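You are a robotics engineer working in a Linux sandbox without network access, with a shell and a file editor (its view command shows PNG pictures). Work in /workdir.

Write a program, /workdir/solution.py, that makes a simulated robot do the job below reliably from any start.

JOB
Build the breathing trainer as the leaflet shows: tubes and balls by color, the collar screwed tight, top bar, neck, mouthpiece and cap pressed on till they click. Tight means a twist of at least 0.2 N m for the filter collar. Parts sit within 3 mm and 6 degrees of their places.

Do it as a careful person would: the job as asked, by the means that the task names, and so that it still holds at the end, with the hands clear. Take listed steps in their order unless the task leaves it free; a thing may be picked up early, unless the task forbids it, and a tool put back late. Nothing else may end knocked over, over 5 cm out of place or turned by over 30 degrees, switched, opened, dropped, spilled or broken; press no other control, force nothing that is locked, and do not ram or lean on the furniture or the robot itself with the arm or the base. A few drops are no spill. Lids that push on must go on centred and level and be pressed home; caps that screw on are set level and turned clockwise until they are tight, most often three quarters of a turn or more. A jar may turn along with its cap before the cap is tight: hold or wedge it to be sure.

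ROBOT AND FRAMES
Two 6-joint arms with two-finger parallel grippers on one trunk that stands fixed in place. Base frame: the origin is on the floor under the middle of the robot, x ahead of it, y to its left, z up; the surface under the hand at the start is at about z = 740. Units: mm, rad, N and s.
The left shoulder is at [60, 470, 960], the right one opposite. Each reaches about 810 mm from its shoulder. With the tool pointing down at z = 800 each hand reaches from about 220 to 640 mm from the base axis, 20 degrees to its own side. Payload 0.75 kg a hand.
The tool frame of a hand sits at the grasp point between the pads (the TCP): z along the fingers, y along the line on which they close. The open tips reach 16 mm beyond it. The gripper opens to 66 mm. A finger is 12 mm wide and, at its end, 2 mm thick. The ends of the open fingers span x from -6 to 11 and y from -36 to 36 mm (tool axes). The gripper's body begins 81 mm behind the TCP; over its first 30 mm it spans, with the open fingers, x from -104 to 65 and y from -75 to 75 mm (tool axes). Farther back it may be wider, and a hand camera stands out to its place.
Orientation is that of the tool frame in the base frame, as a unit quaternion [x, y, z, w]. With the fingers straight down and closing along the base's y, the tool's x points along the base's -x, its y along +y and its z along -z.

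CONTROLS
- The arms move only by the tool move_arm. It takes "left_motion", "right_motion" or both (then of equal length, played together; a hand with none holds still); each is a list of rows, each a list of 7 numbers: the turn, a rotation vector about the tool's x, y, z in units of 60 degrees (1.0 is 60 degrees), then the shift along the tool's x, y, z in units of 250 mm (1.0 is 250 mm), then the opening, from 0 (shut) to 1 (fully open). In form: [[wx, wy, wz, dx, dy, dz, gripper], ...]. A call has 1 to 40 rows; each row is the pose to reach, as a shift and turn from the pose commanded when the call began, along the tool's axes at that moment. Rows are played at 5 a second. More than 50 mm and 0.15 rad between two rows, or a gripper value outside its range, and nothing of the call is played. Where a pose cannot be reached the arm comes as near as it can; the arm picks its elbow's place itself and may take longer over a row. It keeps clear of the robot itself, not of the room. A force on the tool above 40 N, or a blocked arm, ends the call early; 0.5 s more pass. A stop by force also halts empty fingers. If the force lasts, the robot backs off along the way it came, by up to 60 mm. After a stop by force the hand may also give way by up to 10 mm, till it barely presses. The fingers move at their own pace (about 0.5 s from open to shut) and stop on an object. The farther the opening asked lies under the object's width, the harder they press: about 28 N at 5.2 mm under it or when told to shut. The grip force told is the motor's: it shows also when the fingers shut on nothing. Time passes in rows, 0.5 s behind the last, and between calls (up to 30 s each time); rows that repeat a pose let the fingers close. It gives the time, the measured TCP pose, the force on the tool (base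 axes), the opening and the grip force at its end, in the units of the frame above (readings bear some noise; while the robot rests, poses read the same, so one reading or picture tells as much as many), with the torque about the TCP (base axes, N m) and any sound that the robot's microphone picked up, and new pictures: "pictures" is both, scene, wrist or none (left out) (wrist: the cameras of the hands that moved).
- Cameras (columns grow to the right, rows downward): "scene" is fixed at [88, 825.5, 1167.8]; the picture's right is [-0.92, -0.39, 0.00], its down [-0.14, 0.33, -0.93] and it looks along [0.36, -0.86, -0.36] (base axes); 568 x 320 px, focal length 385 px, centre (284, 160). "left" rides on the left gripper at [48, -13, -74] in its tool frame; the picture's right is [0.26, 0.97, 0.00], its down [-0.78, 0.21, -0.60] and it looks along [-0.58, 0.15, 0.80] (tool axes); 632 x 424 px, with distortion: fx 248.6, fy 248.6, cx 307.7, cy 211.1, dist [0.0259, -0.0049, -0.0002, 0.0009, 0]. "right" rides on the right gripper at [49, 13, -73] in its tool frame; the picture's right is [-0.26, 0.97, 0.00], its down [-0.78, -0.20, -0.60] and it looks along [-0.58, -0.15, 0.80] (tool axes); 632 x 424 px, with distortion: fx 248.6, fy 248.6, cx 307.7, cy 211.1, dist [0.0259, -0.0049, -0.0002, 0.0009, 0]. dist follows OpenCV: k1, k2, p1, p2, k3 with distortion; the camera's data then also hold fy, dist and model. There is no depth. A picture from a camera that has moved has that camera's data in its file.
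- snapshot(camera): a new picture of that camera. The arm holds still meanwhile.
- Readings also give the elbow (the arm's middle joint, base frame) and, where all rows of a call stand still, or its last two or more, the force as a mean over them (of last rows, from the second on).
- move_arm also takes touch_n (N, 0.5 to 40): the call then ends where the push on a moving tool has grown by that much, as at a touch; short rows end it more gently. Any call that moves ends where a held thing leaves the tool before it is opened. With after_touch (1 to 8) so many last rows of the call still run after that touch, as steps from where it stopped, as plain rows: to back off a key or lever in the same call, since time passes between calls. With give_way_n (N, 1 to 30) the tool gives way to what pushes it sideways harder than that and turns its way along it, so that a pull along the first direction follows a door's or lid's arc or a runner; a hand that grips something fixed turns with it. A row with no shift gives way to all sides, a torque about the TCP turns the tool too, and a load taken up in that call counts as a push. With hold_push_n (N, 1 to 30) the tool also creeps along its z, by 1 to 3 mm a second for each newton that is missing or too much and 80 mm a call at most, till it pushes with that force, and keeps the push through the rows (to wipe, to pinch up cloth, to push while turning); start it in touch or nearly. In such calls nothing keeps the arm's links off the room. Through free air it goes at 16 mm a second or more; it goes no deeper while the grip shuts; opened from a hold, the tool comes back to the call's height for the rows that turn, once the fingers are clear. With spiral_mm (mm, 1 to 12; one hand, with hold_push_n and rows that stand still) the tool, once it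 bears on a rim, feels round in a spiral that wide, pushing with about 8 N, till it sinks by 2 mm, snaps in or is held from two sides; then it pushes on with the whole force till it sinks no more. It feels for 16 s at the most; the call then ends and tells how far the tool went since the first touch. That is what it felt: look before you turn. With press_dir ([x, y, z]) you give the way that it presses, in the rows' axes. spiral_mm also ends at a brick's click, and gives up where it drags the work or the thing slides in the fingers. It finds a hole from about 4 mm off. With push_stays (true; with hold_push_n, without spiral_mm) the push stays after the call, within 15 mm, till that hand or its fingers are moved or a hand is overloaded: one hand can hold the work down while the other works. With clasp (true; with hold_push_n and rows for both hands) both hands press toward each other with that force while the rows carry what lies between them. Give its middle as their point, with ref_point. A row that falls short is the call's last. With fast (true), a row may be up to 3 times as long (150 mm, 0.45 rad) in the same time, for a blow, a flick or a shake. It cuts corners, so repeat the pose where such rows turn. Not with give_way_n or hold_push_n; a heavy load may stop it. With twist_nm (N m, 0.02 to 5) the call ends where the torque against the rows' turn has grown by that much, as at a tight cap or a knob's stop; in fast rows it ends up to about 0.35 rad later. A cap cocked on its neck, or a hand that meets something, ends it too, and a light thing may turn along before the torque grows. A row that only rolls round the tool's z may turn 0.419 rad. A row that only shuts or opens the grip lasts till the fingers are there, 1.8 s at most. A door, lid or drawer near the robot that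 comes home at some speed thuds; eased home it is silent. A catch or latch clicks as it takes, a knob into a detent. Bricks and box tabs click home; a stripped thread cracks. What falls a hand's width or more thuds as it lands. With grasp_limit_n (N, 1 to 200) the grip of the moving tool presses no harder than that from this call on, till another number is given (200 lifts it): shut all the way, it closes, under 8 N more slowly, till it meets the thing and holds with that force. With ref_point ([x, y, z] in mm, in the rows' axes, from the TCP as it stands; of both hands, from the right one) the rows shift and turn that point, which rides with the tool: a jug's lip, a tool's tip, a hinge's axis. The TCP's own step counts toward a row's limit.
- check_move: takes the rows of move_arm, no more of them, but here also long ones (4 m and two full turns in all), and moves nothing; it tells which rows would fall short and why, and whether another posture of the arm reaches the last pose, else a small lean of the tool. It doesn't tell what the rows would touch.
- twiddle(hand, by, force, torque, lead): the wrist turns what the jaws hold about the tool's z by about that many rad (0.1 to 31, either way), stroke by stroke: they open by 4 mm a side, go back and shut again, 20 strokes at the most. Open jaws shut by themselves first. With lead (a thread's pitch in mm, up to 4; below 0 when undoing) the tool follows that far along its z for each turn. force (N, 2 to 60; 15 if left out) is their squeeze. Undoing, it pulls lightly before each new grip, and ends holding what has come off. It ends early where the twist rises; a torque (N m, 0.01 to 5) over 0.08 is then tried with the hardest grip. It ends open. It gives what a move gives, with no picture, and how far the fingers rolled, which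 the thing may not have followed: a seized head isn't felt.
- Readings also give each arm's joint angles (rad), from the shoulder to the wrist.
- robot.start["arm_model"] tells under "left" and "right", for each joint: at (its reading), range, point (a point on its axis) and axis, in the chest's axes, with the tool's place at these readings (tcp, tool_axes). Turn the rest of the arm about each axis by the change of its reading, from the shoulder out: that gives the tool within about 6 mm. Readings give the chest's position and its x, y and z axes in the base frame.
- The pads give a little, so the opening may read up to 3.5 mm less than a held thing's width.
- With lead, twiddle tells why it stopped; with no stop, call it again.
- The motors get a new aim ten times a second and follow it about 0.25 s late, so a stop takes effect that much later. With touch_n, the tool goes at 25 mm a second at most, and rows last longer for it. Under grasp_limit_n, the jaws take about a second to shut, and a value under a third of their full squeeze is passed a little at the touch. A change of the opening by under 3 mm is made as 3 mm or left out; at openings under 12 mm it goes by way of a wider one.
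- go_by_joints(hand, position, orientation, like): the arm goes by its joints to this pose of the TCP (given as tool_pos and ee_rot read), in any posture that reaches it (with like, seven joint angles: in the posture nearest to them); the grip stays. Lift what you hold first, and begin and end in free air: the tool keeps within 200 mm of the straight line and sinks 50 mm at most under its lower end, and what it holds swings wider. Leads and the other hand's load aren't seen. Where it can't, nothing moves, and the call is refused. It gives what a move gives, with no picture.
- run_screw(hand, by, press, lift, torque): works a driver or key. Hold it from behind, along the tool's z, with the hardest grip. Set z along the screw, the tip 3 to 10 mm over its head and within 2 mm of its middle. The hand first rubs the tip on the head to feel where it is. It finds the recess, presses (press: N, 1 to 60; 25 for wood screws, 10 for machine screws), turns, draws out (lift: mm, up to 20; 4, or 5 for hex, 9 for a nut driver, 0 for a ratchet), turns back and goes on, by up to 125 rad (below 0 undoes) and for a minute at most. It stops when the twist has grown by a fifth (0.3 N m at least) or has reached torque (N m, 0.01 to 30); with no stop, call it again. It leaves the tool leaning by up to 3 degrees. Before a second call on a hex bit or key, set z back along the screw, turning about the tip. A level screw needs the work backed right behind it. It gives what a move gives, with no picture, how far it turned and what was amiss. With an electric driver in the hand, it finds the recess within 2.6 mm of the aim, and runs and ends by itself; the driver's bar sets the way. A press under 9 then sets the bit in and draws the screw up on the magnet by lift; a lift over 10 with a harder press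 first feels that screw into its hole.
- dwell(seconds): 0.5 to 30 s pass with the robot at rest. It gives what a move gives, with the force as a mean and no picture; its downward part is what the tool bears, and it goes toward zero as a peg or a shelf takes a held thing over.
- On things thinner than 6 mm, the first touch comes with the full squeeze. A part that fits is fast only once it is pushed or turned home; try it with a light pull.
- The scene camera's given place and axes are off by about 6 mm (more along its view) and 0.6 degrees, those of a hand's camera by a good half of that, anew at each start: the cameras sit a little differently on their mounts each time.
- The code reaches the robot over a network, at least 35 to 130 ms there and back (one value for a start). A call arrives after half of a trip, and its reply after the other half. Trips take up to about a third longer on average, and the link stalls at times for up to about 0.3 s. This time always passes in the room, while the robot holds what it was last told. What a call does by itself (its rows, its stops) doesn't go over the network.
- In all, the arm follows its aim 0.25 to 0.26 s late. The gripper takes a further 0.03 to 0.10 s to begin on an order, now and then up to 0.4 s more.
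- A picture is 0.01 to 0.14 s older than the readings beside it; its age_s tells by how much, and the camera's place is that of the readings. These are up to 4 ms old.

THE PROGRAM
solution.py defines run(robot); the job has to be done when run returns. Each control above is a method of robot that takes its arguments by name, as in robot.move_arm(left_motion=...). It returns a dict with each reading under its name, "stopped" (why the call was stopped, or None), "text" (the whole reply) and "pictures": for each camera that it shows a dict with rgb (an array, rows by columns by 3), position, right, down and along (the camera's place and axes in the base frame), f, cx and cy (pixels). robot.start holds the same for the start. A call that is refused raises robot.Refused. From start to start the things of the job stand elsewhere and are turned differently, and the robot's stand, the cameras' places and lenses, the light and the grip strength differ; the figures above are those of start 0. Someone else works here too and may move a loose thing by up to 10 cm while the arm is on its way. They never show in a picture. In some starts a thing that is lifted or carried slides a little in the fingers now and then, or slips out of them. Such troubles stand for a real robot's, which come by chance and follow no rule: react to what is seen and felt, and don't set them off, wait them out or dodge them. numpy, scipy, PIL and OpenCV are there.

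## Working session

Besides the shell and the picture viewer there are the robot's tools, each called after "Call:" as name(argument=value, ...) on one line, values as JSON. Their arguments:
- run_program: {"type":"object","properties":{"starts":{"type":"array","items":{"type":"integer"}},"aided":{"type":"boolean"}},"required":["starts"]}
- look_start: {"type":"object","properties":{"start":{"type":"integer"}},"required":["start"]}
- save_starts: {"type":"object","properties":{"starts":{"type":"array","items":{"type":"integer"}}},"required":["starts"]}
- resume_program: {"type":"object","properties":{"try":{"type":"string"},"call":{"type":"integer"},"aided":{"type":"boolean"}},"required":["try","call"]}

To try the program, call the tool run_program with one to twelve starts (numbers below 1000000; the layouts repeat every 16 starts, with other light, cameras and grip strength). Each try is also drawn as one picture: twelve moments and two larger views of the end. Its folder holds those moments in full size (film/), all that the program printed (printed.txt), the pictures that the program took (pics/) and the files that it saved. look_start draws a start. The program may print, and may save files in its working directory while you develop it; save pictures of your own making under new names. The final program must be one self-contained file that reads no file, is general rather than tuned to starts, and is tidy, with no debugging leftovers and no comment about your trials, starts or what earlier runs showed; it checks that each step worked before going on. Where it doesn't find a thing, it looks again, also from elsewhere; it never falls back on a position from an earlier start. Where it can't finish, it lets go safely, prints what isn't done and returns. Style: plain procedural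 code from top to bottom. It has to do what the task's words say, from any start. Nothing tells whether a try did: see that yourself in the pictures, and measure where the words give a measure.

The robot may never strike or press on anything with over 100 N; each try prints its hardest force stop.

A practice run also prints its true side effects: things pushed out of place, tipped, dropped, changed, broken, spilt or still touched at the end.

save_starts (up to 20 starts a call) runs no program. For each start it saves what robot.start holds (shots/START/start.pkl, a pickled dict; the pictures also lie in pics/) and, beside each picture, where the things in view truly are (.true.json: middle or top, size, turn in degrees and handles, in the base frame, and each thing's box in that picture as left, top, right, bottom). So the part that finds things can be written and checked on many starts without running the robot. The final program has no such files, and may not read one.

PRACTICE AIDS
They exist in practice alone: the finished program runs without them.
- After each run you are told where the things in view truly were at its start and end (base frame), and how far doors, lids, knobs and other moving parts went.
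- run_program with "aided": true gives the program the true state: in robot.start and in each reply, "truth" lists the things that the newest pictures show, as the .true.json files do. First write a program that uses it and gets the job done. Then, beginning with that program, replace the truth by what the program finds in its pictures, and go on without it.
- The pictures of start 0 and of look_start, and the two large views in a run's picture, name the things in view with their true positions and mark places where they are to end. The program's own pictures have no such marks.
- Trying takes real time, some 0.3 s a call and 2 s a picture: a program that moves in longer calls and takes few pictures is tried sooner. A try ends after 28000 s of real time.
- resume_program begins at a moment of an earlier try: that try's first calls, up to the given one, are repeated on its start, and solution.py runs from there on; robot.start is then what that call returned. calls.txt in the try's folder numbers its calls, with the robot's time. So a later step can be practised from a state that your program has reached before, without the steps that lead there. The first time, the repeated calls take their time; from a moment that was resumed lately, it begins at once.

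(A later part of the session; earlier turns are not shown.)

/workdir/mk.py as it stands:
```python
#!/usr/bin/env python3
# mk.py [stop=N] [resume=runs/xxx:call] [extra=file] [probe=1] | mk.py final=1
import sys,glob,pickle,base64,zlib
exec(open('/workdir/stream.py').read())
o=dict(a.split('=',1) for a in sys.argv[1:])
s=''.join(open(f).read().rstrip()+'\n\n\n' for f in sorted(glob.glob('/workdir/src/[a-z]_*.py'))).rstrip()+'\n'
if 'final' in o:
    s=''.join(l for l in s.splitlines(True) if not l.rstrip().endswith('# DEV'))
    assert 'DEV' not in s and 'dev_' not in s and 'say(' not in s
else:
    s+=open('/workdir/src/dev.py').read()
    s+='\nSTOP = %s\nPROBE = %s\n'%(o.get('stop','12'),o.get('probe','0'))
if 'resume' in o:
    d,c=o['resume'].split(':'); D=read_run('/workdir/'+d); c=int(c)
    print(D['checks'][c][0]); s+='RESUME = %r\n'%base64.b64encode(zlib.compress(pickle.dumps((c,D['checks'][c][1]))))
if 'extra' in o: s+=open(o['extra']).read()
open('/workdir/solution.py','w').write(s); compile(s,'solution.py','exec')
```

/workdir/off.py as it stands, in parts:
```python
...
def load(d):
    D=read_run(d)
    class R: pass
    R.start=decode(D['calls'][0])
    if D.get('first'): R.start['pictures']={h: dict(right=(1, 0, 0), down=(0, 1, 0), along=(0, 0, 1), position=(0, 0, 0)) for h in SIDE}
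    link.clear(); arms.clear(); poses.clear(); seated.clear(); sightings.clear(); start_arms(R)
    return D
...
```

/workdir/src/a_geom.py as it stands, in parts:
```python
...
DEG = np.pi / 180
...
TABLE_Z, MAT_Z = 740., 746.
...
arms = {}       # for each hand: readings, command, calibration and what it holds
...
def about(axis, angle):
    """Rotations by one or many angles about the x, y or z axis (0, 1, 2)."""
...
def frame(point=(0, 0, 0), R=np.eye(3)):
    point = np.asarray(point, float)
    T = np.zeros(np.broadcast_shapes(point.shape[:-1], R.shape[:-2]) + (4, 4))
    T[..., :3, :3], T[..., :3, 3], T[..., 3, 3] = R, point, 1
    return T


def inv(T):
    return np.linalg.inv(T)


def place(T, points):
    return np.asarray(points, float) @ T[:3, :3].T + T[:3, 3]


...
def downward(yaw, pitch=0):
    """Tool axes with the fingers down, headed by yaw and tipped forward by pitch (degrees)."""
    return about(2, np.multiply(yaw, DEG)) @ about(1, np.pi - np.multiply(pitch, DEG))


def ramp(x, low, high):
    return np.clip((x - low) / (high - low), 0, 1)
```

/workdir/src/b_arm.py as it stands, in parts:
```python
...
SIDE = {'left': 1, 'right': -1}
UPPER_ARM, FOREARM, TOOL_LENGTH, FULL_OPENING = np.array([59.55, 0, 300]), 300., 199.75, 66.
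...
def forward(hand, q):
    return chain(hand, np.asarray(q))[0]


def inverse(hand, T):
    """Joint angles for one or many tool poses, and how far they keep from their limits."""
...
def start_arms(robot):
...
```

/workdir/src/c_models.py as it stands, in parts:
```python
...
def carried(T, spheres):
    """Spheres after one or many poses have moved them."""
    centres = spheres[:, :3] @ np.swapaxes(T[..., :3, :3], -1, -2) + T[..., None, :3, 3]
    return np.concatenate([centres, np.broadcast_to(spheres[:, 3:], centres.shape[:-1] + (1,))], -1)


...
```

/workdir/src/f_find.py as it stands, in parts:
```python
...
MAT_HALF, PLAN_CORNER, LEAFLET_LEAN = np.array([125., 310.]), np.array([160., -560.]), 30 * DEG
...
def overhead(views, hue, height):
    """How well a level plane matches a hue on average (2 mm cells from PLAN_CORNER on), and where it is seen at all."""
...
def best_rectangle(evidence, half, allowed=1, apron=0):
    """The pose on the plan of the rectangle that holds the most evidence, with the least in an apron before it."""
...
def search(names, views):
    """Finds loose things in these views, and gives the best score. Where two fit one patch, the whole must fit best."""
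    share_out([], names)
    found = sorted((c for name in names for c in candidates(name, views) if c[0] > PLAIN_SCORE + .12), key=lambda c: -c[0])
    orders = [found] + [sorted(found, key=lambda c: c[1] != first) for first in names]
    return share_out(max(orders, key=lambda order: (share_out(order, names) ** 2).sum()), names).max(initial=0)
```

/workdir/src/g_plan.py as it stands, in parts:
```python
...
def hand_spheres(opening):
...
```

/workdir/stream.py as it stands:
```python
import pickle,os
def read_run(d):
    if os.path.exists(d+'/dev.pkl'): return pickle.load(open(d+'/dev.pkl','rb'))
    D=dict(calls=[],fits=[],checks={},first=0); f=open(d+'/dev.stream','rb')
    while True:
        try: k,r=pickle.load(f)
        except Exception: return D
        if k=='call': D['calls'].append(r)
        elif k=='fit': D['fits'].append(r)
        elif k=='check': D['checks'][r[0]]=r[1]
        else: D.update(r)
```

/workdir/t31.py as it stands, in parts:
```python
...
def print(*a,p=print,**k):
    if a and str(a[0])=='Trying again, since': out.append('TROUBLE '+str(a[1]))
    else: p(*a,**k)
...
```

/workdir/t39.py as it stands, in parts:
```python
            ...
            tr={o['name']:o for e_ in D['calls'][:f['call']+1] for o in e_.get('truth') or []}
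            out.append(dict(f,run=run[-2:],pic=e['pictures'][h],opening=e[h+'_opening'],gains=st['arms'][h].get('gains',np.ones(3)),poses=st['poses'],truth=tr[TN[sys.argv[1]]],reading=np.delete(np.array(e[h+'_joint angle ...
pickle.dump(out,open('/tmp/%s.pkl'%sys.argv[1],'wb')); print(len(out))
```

```bash
cd /workdir && export OMP_NUM_THREADS=1 OPENBLAS_NUM_THREADS=1 && cat > t48.py <<'EOF'
exec(open('off.py').read())
import re
out=[];ok=[]
for run in sorted(glob.glob('runs/01[0-9]_*')+glob.glob('runs/02*')):
    try: D=read_run(run)
    except Exception: continue
    last=-9
    for c,e in enumerate(D['calls']):
        t=e.get('text','')
        for h in SIDE:
            q=np.delete(np.array(e[h+'_joint angles']),2)
            m=re.search(h+r' hand out of reach.*',t)
            if m:
                T=forward(h,q); out.append((run,c,h,q,m[0]))
                if c-last>3: print(run[5:],c+D['first'],h,'wrist',place(T,(0,0,-200)).round(),'tcp',T[:3,3].round(),'x',T[:3,0].round(1),'q',(q/DEG).round(),re.sub(r'.*?can: ','',m[0])[-95:])
                last=c
            else: ok.append((h,q))
pickle.dump((out,ok),open('/tmp/short.pkl','wb'))
EOF
python t48.py 2>&1 | tail -40 | cut -c1-290
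```

```text
Traceback (most recent call last):
  File "/workdir/t48.py", line 11, in <module>
    q=np.delete(np.array(e[h+'_joint angles']),2)
                         ~^^^^^^^^^^^^^^^^^^^
KeyError: 'left_joint angles'
```

```bash
cd /workdir && export OMP_NUM_THREADS=1 OPENBLAS_NUM_THREADS=1 && sed -i "s/^        t=e.get('text','')/        t=e.get('text','')\n        if 'left_joint angles' not in e: continue/" t48.py && python t48.py 2>&1 | tail -40 | cut -c1-290
```

```text
013_start0 73 left wrist [218. -16. 964.] tcp [267. -75. 780.] x [ 0.1  1.  -0.3] q [ 72.  46.  76. -14.  37. -11.] row 1 (row 1: the arm would meet the robot's body; short by 3.0 mm and 0.0 rad)
020_start47 147 left wrist [202. -41. 963.] tcp [274. -69. 779.] x [-0.4  0.9 -0.3] q [ 74.  50.  69. -24.  50.  26.] row 2 (row 2: the arm would meet the robot's body; short by 6.0 mm and 0.0 rad)
023_start80 457 right wrist [ 194. -101.  978.] tcp [ 303. -195.  839.] x [ 0.5 -0.5  0.7] q [ 70.  27. 110. -46.  70. -41.] row 21 (row 21: the arm would meet the robot's body; short by 18.0 mm and 0.0 rad)
023_start80 505 right wrist [200. -98. 977.] tcp [ 309. -190.  837.] x [ 0.5 -0.5  0.7] q [ 69.  28. 109. -46.  70. -42.] row 5 (row 5: the arm would meet the robot's body; short by 8.0 mm and 0.0 rad)
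```

```bash
cd /workdir && cat > /tmp/probe.py <<'EOF'

def run(robot):
    start_arms(robot); import re; out=[]
    for hand in SIDE:
        s=SIDE[hand]; now=forward(hand,arms[hand]['reading'])
        for y in ((-150,-50,50,150,250,350) if hand=='left' else (50,150)):
            for z in (880,920,960,1000,1050,1120):
                for yaw,pitch,head in ((0,0,0),(90,0,0),(-90,0,0),(-150,0,0),(0,45,0),(0,45,-45),(180,-45,-45),(90,25,-45),(-90,-25,-90)):
                    R=about(2,s*head*DEG)@downward(s*yaw,pitch) if abs(yaw)!=90 else about(2,s*head*DEG)@about(1,-abs(pitch)*DEG)@downward(s*yaw)
                    T=np.array([frame(np.array([x,s*y,z])+TOOL_LENGTH*R[:,2],R) for x in range(290,90,-5)])
                    if inverse(hand,T[0])[1]<.02: continue
                    M=inv(now)@T
                    rows=np.c_[Rotation.from_matrix(M[:,:3,:3]).as_rotvec()/(60*DEG),M[:,:3,3]/250,np.ones(40)]
                    try: t=robot.check_move(**{hand+'_motion':rows.tolist()})['text']
                    except Exception as e: t='EXC '+str(e)
                    out.append((hand,y,z,yaw,pitch,head,T,t))
    pickle.dump(out,open('probe.pkl','wb')); print(len(out),out[5][-1],out[40][-1])
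EOF
./mk.py extra=/tmp/probe.py
```

```text
(no output)
```

Call:
run_program(starts=[80], aided=true)

```text
start 80: the program ran to its end; ended at 14 s after 266 calls; force stops 0; side effects: none; picture: runs/024_start80/film.png
truly, at the start (base frame, mm): trainer base middle [386.0, 54.0, 808.0], turned 171.0 degrees; red banded tube middle [564.0, 218.0, 755.0], turned 87.0 degrees; red float ball middle [365.0, 185.0, 760.0], turned -90.0 degrees; yellow banded tube middle [445.0, 185.0, 798.0], turned -90.0 degrees; yellow float ball middle [393.0, 405.0, 752.0], turned -176.0 degrees; green banded tube middle [445.0, 295.0, 798.0], turned -90.0 degrees; green float ball middle [398.0, 235.0, 758.0], turned -90.0 degrees; pleated filter middle [287.0, -352.0, 753.0], turned -55.0 degrees; top bar middle [290.0, 235.0, 757.0], turned -90.0 degrees; filter collar middle [466.0, -141.0, 765.0], turned -19.0 degrees; ribbed neck middle [339.0, -246.0, 758.0], turned -135.0 degrees; mouthpiece middle [389.0, -148.0, 758.0], turned 130.0 degrees; dust cap middle [273.0, -176.0, 755.0], turned -147.0 degrees; trainer board middle [370.0, 30.0, 745.0], turned -90.0 degrees
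truly, at the end (base frame, mm): trainer base middle [386.0, 54.0, 808.0], turned 171.0 degrees; red banded tube middle [564.0, 218.0, 755.0], turned 87.0 degrees; red float ball middle [365.0, 185.0, 760.0], turned -90.0 degrees; yellow banded tube middle [445.0, 185.0, 798.0], turned -90.0 degrees; yellow float ball middle [393.0, 405.0, 752.0], turned -176.0 degrees; green banded tube middle [445.0, 295.0, 798.0], turned -90.0 degrees; green float ball middle [398.0, 235.0, 758.0], turned -90.0 degrees; pleated filter middle [287.0, -352.0, 753.0], turned -55.0 degrees; top bar middle [290.0, 235.0, 757.0], turned -90.0 degrees; filter collar middle [466.0, -141.0, 765.0], turned -19.0 degrees; ribbed neck middle [339.0, -246.0, 758.0], turned -135.0 degrees; mouthpiece middle [389.0, -148.0, 758.0], turned 130.0 degrees; dust cap middle [273.0, -176.0, 755.0], turned -147.0 degrees; trainer board middle [370.0, 30.0, 745.0], turned -90.0 degrees
266 left hand would fall short: row 33, 34, 35, 36, 37, 38, 39, 40 (row 33: the arm would meet the robot's body; short by 5.0 mm and 0.0 rad; no clear posture reaches the last pose from here) left hand would fall short: row 25, 26, 27, 28, 29, 30, 31, 32, 33, 34, 35, 36, 37, 38, 39, 40 (row 25: the arm would meet the robot's body; short by 8.0 mm and 0.0 rad; no clear posture reaches the last pose from here)
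```

```bash
cd /workdir && export OMP_NUM_THREADS=1 OPENBLAS_NUM_THREADS=1 && cat > t49.py <<'EOF'
exec(open('off.py').read())
import re
out=pickle.load(open('runs/024_start80/probe.pkl','rb')); tab={}
for hand,y,z,yaw,pitch,head,T,t in out:
    m=re.search(r'\(row (\d+): ([^;]*);',t)
    tab.setdefault((hand,y,z),[]).append('%d/%d/%d:%s'%(yaw,pitch,head,'%d%s'%(290-5*(int(m[1])-1),'' if 'body' in m[2] else '*') if m else '-'))
for k,v in tab.items(): print(k,' '.join(v))
print({re.search(r'\(row (\d+): ([^;]*);',o[-1])[2] for o in out if '(row' in o[-1]})
EOF
python t49.py 2>&1 | tail -60 | cut -c1-200
```

```text
('left', -50, 960) 0/0/0:200 90/0/0:230 -90/0/0:230 -150/0/0:225 0/45/0:- 0/45/-45:130 180/-45/-45:290* 90/25/-45:195 -90/-25/-90:195
('left', -50, 1000) 0/0/0:190 90/0/0:225 -90/0/0:225 -150/0/0:210 0/45/0:- 0/45/-45:- 180/-45/-45:290* 90/25/-45:170 -90/-25/-90:190
('left', -50, 1050) 0/0/0:- 90/0/0:- -90/0/0:- -150/0/0:- 0/45/0:- 0/45/-45:240* 180/-45/-45:290* 90/25/-45:- -90/-25/-90:280*
('left', -50, 1120) 0/0/0:290* 90/0/0:290* -90/0/0:290* -150/0/0:290* 0/45/0:290* 0/45/-45:290* 180/-45/-45:290* 90/25/-45:290* -90/-25/-90:290*
('left', 50, 880) 0/0/0:235 90/0/0:245 -90/0/0:245 -150/0/0:275 0/45/0:170 90/25/-45:190 -90/-25/-90:290
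('left', 50, 920) 0/0/0:235 90/0/0:245 -90/0/0:245 -150/0/0:270 0/45/0:135 90/25/-45:200 -90/-25/-90:280
('left', 50, 960) 0/0/0:200 90/0/0:230 -90/0/0:230 -150/0/0:225 0/45/0:120 90/25/-45:195 -90/-25/-90:195
('left', 50, 1000) 0/0/0:190 90/0/0:225 -90/0/0:225 -150/0/0:210 0/45/0:- 90/25/-45:170 -90/-25/-90:190
('left', 50, 1050) 0/0/0:- 90/0/0:- -90/0/0:- -150/0/0:- 0/45/0:- 0/45/-45:- 180/-45/-45:290* 90/25/-45:- -90/-25/-90:-
('left', 50, 1120) 0/0/0:- 90/0/0:- -90/0/0:- -150/0/0:- 0/45/0:- 0/45/-45:- 180/-45/-45:290* 90/25/-45:- -90/-25/-90:-
('left', 150, 880) 0/0/0:230 90/0/0:245 -90/0/0:245 -150/0/0:275 0/45/0:170
('left', 150, 920) 0/0/0:235 90/0/0:245 -90/0/0:245 -150/0/0:270 0/45/0:135
('left', 150, 960) 0/0/0:225 90/0/0:230 -90/0/0:230 -150/0/0:225 0/45/0:130 -90/-25/-90:195
('left', 150, 1000) 0/0/0:190 90/0/0:225 -90/0/0:225 -150/0/0:215 0/45/0:- 90/25/-45:175 -90/-25/-90:190
('left', 150, 1050) 0/0/0:- 90/0/0:- -90/0/0:- -150/0/0:- 0/45/0:- 90/25/-45:- -90/-25/-90:-
('left', 150, 1120) 0/0/0:- 90/0/0:- -90/0/0:- -150/0/0:- 0/45/0:- 0/45/-45:- 180/-45/-45:290* 90/25/-45:- -90/-25/-90:-
('left', 250, 880) 0/45/0:170
('left', 250, 920) 0/0/0:235 90/0/0:245 -90/0/0:245 -150/0/0:275 0/45/0:135 -90/-25/-90:290*
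('left', 250, 960) 0/0/0:225 90/0/0:230 -90/0/0:230 -150/0/0:225 0/45/0:130
('left', 250, 1000) 0/0/0:190 90/0/0:225 -90/0/0:225 -150/0/0:215 0/45/0:-
('left', 250, 1050) 0/0/0:105 90/0/0:95 -90/0/0:100 -150/0/0:125 0/45/0:- 90/25/-45:- -90/-25/-90:-
('left', 250, 1120) 0/0/0:- 90/0/0:- -90/0/0:- -150/0/0:- 0/45/0:- 90/25/-45:- -90/-25/-90:-
('left', 350, 880) -90/-25/-90:290*
('left', 350, 920) -90/-25/-90:290*
('left', 350, 960) 0/0/0:225 90/0/0:245 -90/0/0:240 -150/0/0:225 0/45/0:135 0/45/-45:290* 180/-45/-45:200 -90/-25/-90:290*
('left', 350, 1000) 0/0/0:190 90/0/0:225 -90/0/0:225 -150/0/0:215 0/45/0:-
('left', 350, 1050) 0/0/0:180 90/0/0:200 -90/0/0:205 -150/0/0:190 0/45/0:- 90/25/-45:-
('left', 350, 1120) 0/0/0:- 90/0/0:- -90/0/0:- -150/0/0:- 0/45/0:- 0/45/-45:- 180/-45/-45:175* 90/25/-45:-
('right', 50, 880) 0/0/0:235 90/0/0:245 -90/0/0:245 -150/0/0:275 0/45/0:170 90/25/-45:190 -90/-25/-90:290
('right', 50, 920) 0/0/0:235 90/0/0:245 -90/0/0:245 -150/0/0:270 0/45/0:130 90/25/-45:200 -90/-25/-90:275
('right', 50, 960) 0/0/0:195 90/0/0:230 -90/0/0:230 -150/0/0:225 0/45/0:115 90/25/-45:195 -90/-25/-90:195
('right', 50, 1000) 0/0/0:185 90/0/0:225 -90/0/0:225 -150/0/0:210 0/45/0:- 90/25/-45:170 -90/-25/-90:190
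('right', 50, 1050) 0/0/0:- 90/0/0:- -90/0/0:- -150/0/0:- 0/45/0:- 0/45/-45:- 180/-45/-45:290* 90/25/-45:- -90/-25/-90:-
('right', 50, 1120) 0/0/0:- 90/0/0:- -90/0/0:- -150/0/0:- 0/45/0:- 0/45/-45:- 180/-45/-45:290* 90/25/-45:- -90/-25/-90:-
('right', 150, 880) 0/0/0:230 90/0/0:245 -90/0/0:245 -150/0/0:275 0/45/0:170
('right', 150, 920) 0/0/0:235 90/0/0:245 -90/0/0:245 -150/0/0:270 0/45/0:135
('right', 150, 960) 0/0/0:225 90/0/0:230 -90/0/0:230 -150/0/0:225 0/45/0:125 -90/-25/-90:195
('right', 150, 1000) 0/0/0:190 90/0/0:225 -90/0/0:225 -150/0/0:215 0/45/0:- 90/25/-45:170 -90/-25/-90:190
('right', 150, 1050) 0/0/0:- 90/0/0:- -90/0/0:- -150/0/0:- 0/45/0:- 90/25/-45:- -90/-25/-90:-
('right', 150, 1120) 0/0/0:- 90/0/0:- -90/0/0:- -150/0/0:- 0/45/0:- 0/45/-45:- 180/-45/-45:290* 90/25/-45:- -90/-25/-90:-
{"the arm can't take that pose from this posture", 'joint 6 at its end (1 is at the shoulder)', 'the arm would meet the other arm', "the arm would meet the robot's body"}
```

```bash
cd /workdir && export OMP_NUM_THREADS=1 OPENBLAS_NUM_THREADS=1 && cat > t50.py <<'EOF'
exec(open('off.py').read())
import re
out=pickle.load(open('runs/024_start80/probe.pkl','rb')); short,ok=pickle.load(open('/tmp/short.pkl','rb'))
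B=[];lab=[];F=[]
for hand,y,z,yaw,pitch,head,T,t in out:
    m=re.search(r'\(row (\d+): ([^;]*);',t)
    if m and 'body' in m[2] and int(m[1])>1 and y<300: B.append(carried(T[int(m[1])-2],hand_spheres(66))); lab.append((y,z,yaw,pitch,head))
    if not m and y<300: F.append(carried(T[-1],hand_spheres(66)))
S=np.array([carried(forward(h,q),hand_spheres(38)) for _,_,h,q,_ in short]); B=np.array(B);F=np.array(F)
O=np.array([carried(forward(h,q),hand_spheres(38)) for h,q in ok[::3]])
def d(s,X,Z):
    b=s[...,[0,2]]-(X,Z); return (np.linalg.norm(np.maximum(b,0),axis=-1)+np.minimum(b.max(-1),0)-s[...,3]).min(-1)
for X in (150,160,170):
  for Z in (800,815,830,845,860):
    a=d(B,X,Z); print(X,Z,'boundary',np.percentile(a,[0,10,50,90,100]),'short',d(S,X,Z)[[0,1,-2,-1]],'free',d(F,X,Z).min().round(),'visited',np.percentile(d(O,X,Z),[0,.3,1,3]))
a=d(B,160,830); print(sorted({(int(v),)+l[1:] for v,l in zip(a,lab)})[::3])
EOF
python t50.py 2>&1 | tail -30 | cut -c1-1200
```

```text
150 800 boundary [16.3 23.  31.5 39.6 43.6] short [42.6 42.3 48.3 47.8] free 25.0 visited [ 36.3  82.9 110.6 130.8]
150 815 boundary [ 7.6 18.  26.  30.6 35.2] short [31.9 31.7 37.5 37. ] free 10.0 visited [ 33.6  75.4 103.2 121.3]
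150 830 boundary [-2.2 10.7 23.6 26.5 30.9] short [24.3 24.2 28.7 28. ] free -5.0 visited [ 25.1  68.8  95.9 111.1]
150 845 boundary [-16.8   7.4  19.5  24.   30. ] short [20.2 20.1 22.7 22. ] free -20.0 visited [20.2 65.3 89.  98.1]
150 860 boundary [-25.5  -6.8  17.7  24.   30. ] short [18.6 18.7 20.8 20. ] free -25.0 visited [18.7 63.  76.3 84.1]
160 800 boundary [ 7.  13.  23.7 32.2 36.1] short [36.9 36.5 42.3 41.9] free 25.0 visited [ 26.5  74.7 102.2 122.2]
160 815 boundary [-1.2 13.  17.8 22.6 26.3] short [24.7 24.4 30.4 29.9] free 10.0 visited [ 25.7  66.4  94.5 114.8]
160 830 boundary [-5.2  4.5 14.  19.1 21.2] short [15.2 15.  20.3 19.7] free -5.0 visited [ 16.9  59.7  87.4 105.2]
160 845 boundary [-16.8  -0.8   9.7  14.   20. ] short [10.5 10.5 13.2 12.5] free -20.0 visited [10.4 55.5 80.1 94.4]
160 860 boundary [-27.  -10.    8.1  14.   20. ] short [ 8.6  8.7 10.8 10. ] free -32.0 visited [ 9.3 53.4 71.8 82.8]
170 800 boundary [-3.   3.  13.9 25.7 34.5] short [32.7 32.2 37.2 36.9] free 25.0 visited [ 16.6  67.   93.3 113.7]
170 815 boundary [-7.6  3.  10.1 15.  19.5] short [18.9 18.5 24.2 23.8] free 10.0 visited [ 15.7  58.   86.2 106.2]
170 830 boundary [-14.3  -1.8   4.7   9.9  12.7] short [ 7.   6.7 12.7 12.1] free -5.0 visited [ 8.6 50.9 78.9 98.8]
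170 845 boundary [-20.2 -10.2   1.    6.1  10. ] short [1.  0.9 4.  3.3] free -20.0 visited [ 0.6 45.9 71.7 89. ]
170 860 boundary [-31.8 -14.3  -1.3   4.   10. ] short [-1.4 -1.3  0.8  0. ] free -35.0 visited [-0.1 43.9 65.5 77.6]
[(-5, 960, 0, 45, -45), (-1, 960, 0, 0, 0), (4, 960, 0, 45, 0), (4, 1050, 0, 0, 0), (7, 880, 90, 25, -45), (8, 880, 0, 0, 0), (11, 1000, 0, 0, 0), (13, 880, 0, 0, 0), (14, 880, 90, 0, 0), (14, 960, 90, 25, -45), (15, 960, -90, -25, -90), (16, 920, -150, 0, 0), (17, 920, 90, 25, -45), (19, 1000, -150, 0, 0)]
```

```bash
cd /workdir && export OMP_NUM_THREADS=1 OPENBLAS_NUM_THREADS=1 && cat > t51.py <<'EOF'
exec(open('off.py').read())
R={}
for f in sorted(glob.glob('/tmp/mat_*.pkl')):
    V,tr,base=pickle.load(open(f,'rb')); M=[]
    for lo,hi in ((.08,.2),(.04,.14)):
        for v in V:
            r,g,b=np.moveaxis(np.float32(v['image']),2,0); level=(r+g+b)/3+10; v['free']=np.float32(v['free'])
            v['maps']={'mat':np.uint8(255*ramp((g-r)/level,lo,hi)*ramp((g-b)/level,-.05,.03))}
        match,seen,points=overhead(V,'mat',MAT_Z); M.append(np.float16(match))
    R[f[9:-4]]=(M,seen,tr,base)
    T=frame(tr['centre'],about(2,(tr['yaw']+90)*DEG)); ins=(MAT_HALF-np.abs(place(inv(T),points)[...,:2])).min(-1)
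    print(f[9:-4],tr['yaw'],*[' in %s out %s'%(np.percentile(m[(ins>10)&seen],[15,30,50])*100,np.percentile(m[(ins<-10)&(ins>-60)&seen],[50,90,98])*100) for m in map(np.float32,M)])
pickle.dump(R,open('/tmp/mats.pkl','wb'))
EOF
python t51.py 2>&1 | tail -40 | cut -c1-200
```

```text
017_start16 -90.0  in [10.1 60.4 80.7] out [0.  0.  7.6]  in [12.6 63.  83.3] out [0.  0.5 7.8]
017_start18 -90.0  in [16.4 64.7 81.8] out [0.  0.  7.4]  in [17.6 66.7 83.3] out [0.  0.7 8.7]
017_start19 -90.0  in [14.5 59.7 79.2] out [0.  0.  8.2]  in [16.  63.8 83.1] out [0.  0.1 8.3]
017_start20 -90.0  in [18.7 70.6 86.6] out [0.  0.  9.1]  in [19.6 71.9 86.7] out [ 0.   0.  14.5]
017_start21 -90.0  in [17.6 63.  81.1] out [0.  0.  7.7]  in [20.5 66.7 83.7] out [0.  0.1 7.7]
017_start23 -90.0  in [33.9 66.2 79.4] out [ 0.   0.  13.3]  in [39.5 75.8 87.5] out [ 0.   0.5 15.4]
017_start24 -90.0  in [16.7 62.4 81.8] out [0.  0.  3.4]  in [19.1 65.6 83.3] out [0. 0. 7.]
017_start27 -90.0  in [35.4 63.9 80.1] out [ 0.   6.4 27.7]  in [44.2 75.  88.6] out [ 0.   7.7 27.8]
017_start28 -90.0  in [ 6.2 60.7 80.2] out [0.  0.  7.1]  in [ 8.7 64.7 82.9] out [0.  0.  7.7]
017_start30 -90.0  in [13.3 66.7 85.7] out [0.  0.  9.1]  in [15.1 69.6 86.8] out [0.  0.1 9.1]
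017_start33 -90.0  in [26.9 74.1 91.7] out [0.  0.  9.1]  in [29.4 76.5 92. ] out [0.  0.1 9.8]
020_start39 -90.0  in [29.6 72.2 85.4] out [ 0.   0.1 12.9]  in [34.8 75.  86.7] out [ 0.   0.7 15.6]
020_start40 -90.0  in [13.5 58.3 81.5] out [0.  0.  5.7]  in [16.2 61.8 83. ] out [0.  0.  7.7]
020_start43 -90.0  in [38.  71.2 84.8] out [ 0.   6.3 26.6]  in [43.4 75.  87.8] out [ 0.   7.7 27.1]
020_start44 -90.0  in [ 8.2 55.5 74.9] out [0.  0.  7.1]  in [10.8 64.3 81.7] out [0.  0.1 7.7]
020_start46 -90.0  in [14.6 63.3 82.5] out [0.  0.  9.1]  in [16.9 66.7 84.6] out [0.  0.1 9.1]
020_start47 -90.0  in [26.6 64.1 82. ] out [ 0.   0.  23.5]  in [31.  67.9 84.4] out [ 0.   0.7 25.1]
020_start49 -90.0  in [33.  72.7 90.4] out [0.  0.  9.1]  in [35.8 75.7 91.7] out [ 0.   0.3 10.1]
020_start51 -90.0  in [11.8 57.4 78.4] out [0.  0.  9.1]  in [13.  60.  79.8] out [0.  0.2 9.1]
020_start53 -90.0  in [11.3 56.2 76.3] out [0.  0.  8.3]  in [14.3 64.7 84.2] out [0.  0.8 8.3]
022_start57 -90.0  in [12.4 48.3 75.9] out [ 0.   0.5 14.3]  in [15.2 50.9 80.2] out [ 0.   2.9 17.1]
022_start58 -91.0  in [14.4 66.3 87.5] out [0.  0.  9.1]  in [17.6 69.9 89. ] out [0.  0.  9.1]
022_start65 -90.0  in [34.2 76.  91.7] out [0.  0.  6.6]  in [37.7 77.8 92.3] out [0.  0.  8.3]
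022_start67 -90.0  in [31.6 51.4 67.7] out [0.  0.  7.7]  in [35.7 60.9 74. ] out [0.  0.  7.7]
022_start68 -90.0  in [23.4 76.5 88.2] out [0.  0.  5.5]  in [25.1 77.7 89. ] out [ 0.   0.  11.6]
022_start69 -90.0  in [20.1 51.  70. ] out [0.  0.  7.1]  in [23.4 64.2 83.6] out [0.  0.2 7.6]
022_start70 -90.0  in [12.2 54.6 80.9] out [0.  0.  7.6]  in [14.1 57.9 83.3] out [0.  0.4 7.7]
022_start71 -90.0  in [ 6.9 59.7 83.3] out [ 0.   0.  13.3]  in [ 7.2 61.1 84.4] out [ 0.   0.3 15.2]
022_start76 -90.0  in [13.4 61.5 80.9] out [0.  0.  8.3]  in [16.8 65.8 83.2] out [0.  0.  9.1]
022_start78 -90.0  in [17.8 60.9 80.4] out [0.  0.  7.7]  in [20.3 68.9 86.8] out [0.  0.  8.2]
023_start80 -90.0  in [ 9.1 56.3 79.6] out [0.  0.  7.7]  in [11.9 59.6 81.3] out [0.  1.3 8.3]
023_start82 -90.0  in [10.  37.6 59.1] out [0.  0.  6.8]  in [11.2 45.5 72.6] out [0.  0.1 7.1]
023_start85 -90.0  in [18.8 64.1 82.6] out [0.  0.  7.7]  in [22.2 66.7 85.3] out [0. 0. 8.]
023_start86 -90.0  in [ 7.  29.  49.7] out [0.  0.  7.7]  in [ 9.3 47.9 69.5] out [0.  0.3 7.7]
023_start89 -90.0  in [22.5 54.8 73.6] out [ 0.   0.3 12.5]  in [25.7 62.5 83.3] out [ 0.   1.7 15.9]
023_start91 -90.0  in [39.6 72.7 86.8] out [ 0.   6.2 26.8]  in [46.1 76.4 90.1] out [ 0.   7.7 27.2]
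023_start93 -90.0  in [26.8 64.4 81.2] out [0.  0.  8.3]  in [33.2 68.5 82.4] out [0.  0.1 8.5]
023_start94 -90.0  in [19.7 58.4 79.1] out [0.  0.  8.3]  in [23.2 68.8 86.2] out [0.  0.  8.4]
```

```bash
cd /workdir && export OMP_NUM_THREADS=1 OPENBLAS_NUM_THREADS=1 && cat > t52.py <<'EOF'
exec(open('off.py').read())
R=pickle.load(open('/tmp/mats.pkl','rb'))
P=np.moveaxis(np.indices((350, 560)), 0, -1) * 2 + PLAN_CORNER
for k,(M,seen,tr,base) in R.items():
    o=[]
    for m,th,w,al in ((M[0],.4,.3,1),(M[1],.3,.2,1),(M[1],.3,.2,(np.abs(P-(480,0))<(220,250)).all(2))):
        s,T=best_rectangle(np.clip(np.float32(m)-th,-w,w)*seen,MAT_HALF,al); o.append('%.3f %s %d'%(s,(T[:2,3]-tr['centre'][:2]),round(np.arctan2(T[1,0],T[0,0])/DEG)))
    print(k,' | '.join(o))
EOF
python t52.py 2>&1 | tail -40 | cut -c1-200
```

```text
017_start16 0.162 [-2.  2.] 0 | 0.129 [-2.  2.] 0 | 0.129 [-2.  2.] 0
017_start18 0.169 [2. 2.] 0 | 0.131 [2. 2.] 0 | 0.131 [2. 2.] 0
017_start19 0.163 [ 0. -2.] 0 | 0.131 [ 0. -4.] 0 | 0.131 [ 0. -4.] 0
017_start20 0.179 [-4. -2.] 0 | 0.135 [-4. -2.] 0 | 0.135 [-4. -2.] 0
017_start21 0.170 [0. 2.] 0 | 0.132 [2. 4.] 1 | 0.132 [2. 4.] 1
017_start23 0.183 [-2.  4.] 0 | 0.146 [-2.  4.] 0 | 0.146 [-2.  4.] 0
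017_start24 0.170 [2. 4.] 1 | 0.135 [2. 4.] 1 | 0.135 [2. 4.] 1
017_start27 0.177 [6. 0.] 0 | 0.146 [4. 0.] 0 | 0.146 [4. 0.] 0
017_start28 0.156 [ 1. -4.] 0 | 0.125 [ 1. -4.] 0 | 0.125 [ 1. -4.] 0
017_start30 0.174 [-6. -2.] 0 | 0.133 [-6. -2.] 0 | 0.133 [-6. -2.] 0
017_start33 0.191 [ 2. -2.] 0 | 0.143 [ 2. -2.] 0 | 0.143 [ 2. -2.] 0
020_start39 0.187 [-2.  4.] 0 | 0.143 [-2.  4.] 0 | 0.143 [-2.  4.] 0
020_start40 0.155 [0. 2.] 1 | 0.129 [0. 2.] 1 | 0.129 [0. 2.] 1
020_start43 0.188 [4. 0.] 0 | 0.146 [4. 0.] 0 | 0.146 [4. 0.] 0
020_start44 0.146 [-1. -4.] 0 | 0.124 [-1. -4.] 0 | 0.124 [-1. -4.] 0
020_start46 0.169 [-6.  0.] 0 | 0.133 [-6.  0.] 0 | 0.133 [-6.  0.] 0
020_start47 0.179 [-2.  0.] 0 | 0.141 [-2.  0.] 0 | 0.141 [-2.  0.] 0
020_start49 0.196 [2. 0.] 0 | 0.147 [2. 0.] 0 | 0.147 [2. 0.] 0
020_start51 0.162 [ 0. -2.] 0 | 0.130 [ 0. -2.] 0 | 0.130 [ 0. -2.] 0
020_start53 0.148 [0. 4.] 0 | 0.125 [0. 4.] 1 | 0.125 [0. 4.] 1
022_start57 0.140 [-4. -4.] 0 | 0.122 [-4. -4.] 0 | 0.122 [-4. -4.] 0
022_start58 0.162 [ 0. -1.] 0 | 0.129 [ 0. -1.] 0 | 0.129 [ 0. -1.] 0
022_start65 0.196 [2. 0.] 0 | 0.146 [2. 0.] 0 | 0.146 [2. 0.] 0
022_start67 0.154 [ 0. -2.] 0 | 0.145 [ 0. -2.] 0 | 0.145 [ 0. -2.] 0
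022_start68 0.187 [-4. -2.] 0 | 0.139 [-4. -2.] 0 | 0.139 [-4. -2.] 0
022_start69 0.141 [0. 4.] 0 | 0.134 [0. 4.] 0 | 0.134 [0. 4.] 0
022_start70 0.153 [-4. -2.] 0 | 0.128 [-4. -2.] 0 | 0.128 [-4. -2.] 0
022_start71 0.140 [0. 2.] 0 | 0.109 [0. 2.] 0 | 0.109 [0. 2.] 0
022_start76 0.166 [-1. -5.] 0 | 0.132 [-1. -5.] 0 | 0.132 [-1. -5.] 0
022_start78 0.169 [-4.  0.] 0 | 0.136 [-4.  0.] 0 | 0.136 [-4.  0.] 0
023_start80 0.159 [-4.  2.] 0 | 0.127 [-4.  2.] 0 | 0.127 [-4.  2.] 0
023_start82 0.082 [2. 0.] 0 | 0.103 [2. 0.] 0 | 0.103 [2. 0.] 0
023_start85 0.172 [0. 4.] 0 | 0.134 [0. 4.] 1 | 0.134 [0. 4.] 1
023_start86 0.066 [388. 568.] -14 | 0.108 [-6.  0.] 0 | 0.108 [-6.  0.] 0
023_start89 0.154 [-4. -2.] 0 | 0.136 [-4. -2.] 0 | 0.136 [-4. -2.] 0
023_start91 0.192 [6. 0.] 0 | 0.147 [4. 0.] 0 | 0.147 [4. 0.] 0
023_start93 0.169 [0. 4.] 0 | 0.139 [0. 4.] 1 | 0.139 [0. 4.] 1
023_start94 0.168 [-6.  0.] 0 | 0.139 [-6.  0.] 0 | 0.139 [-6.  0.] 0
```

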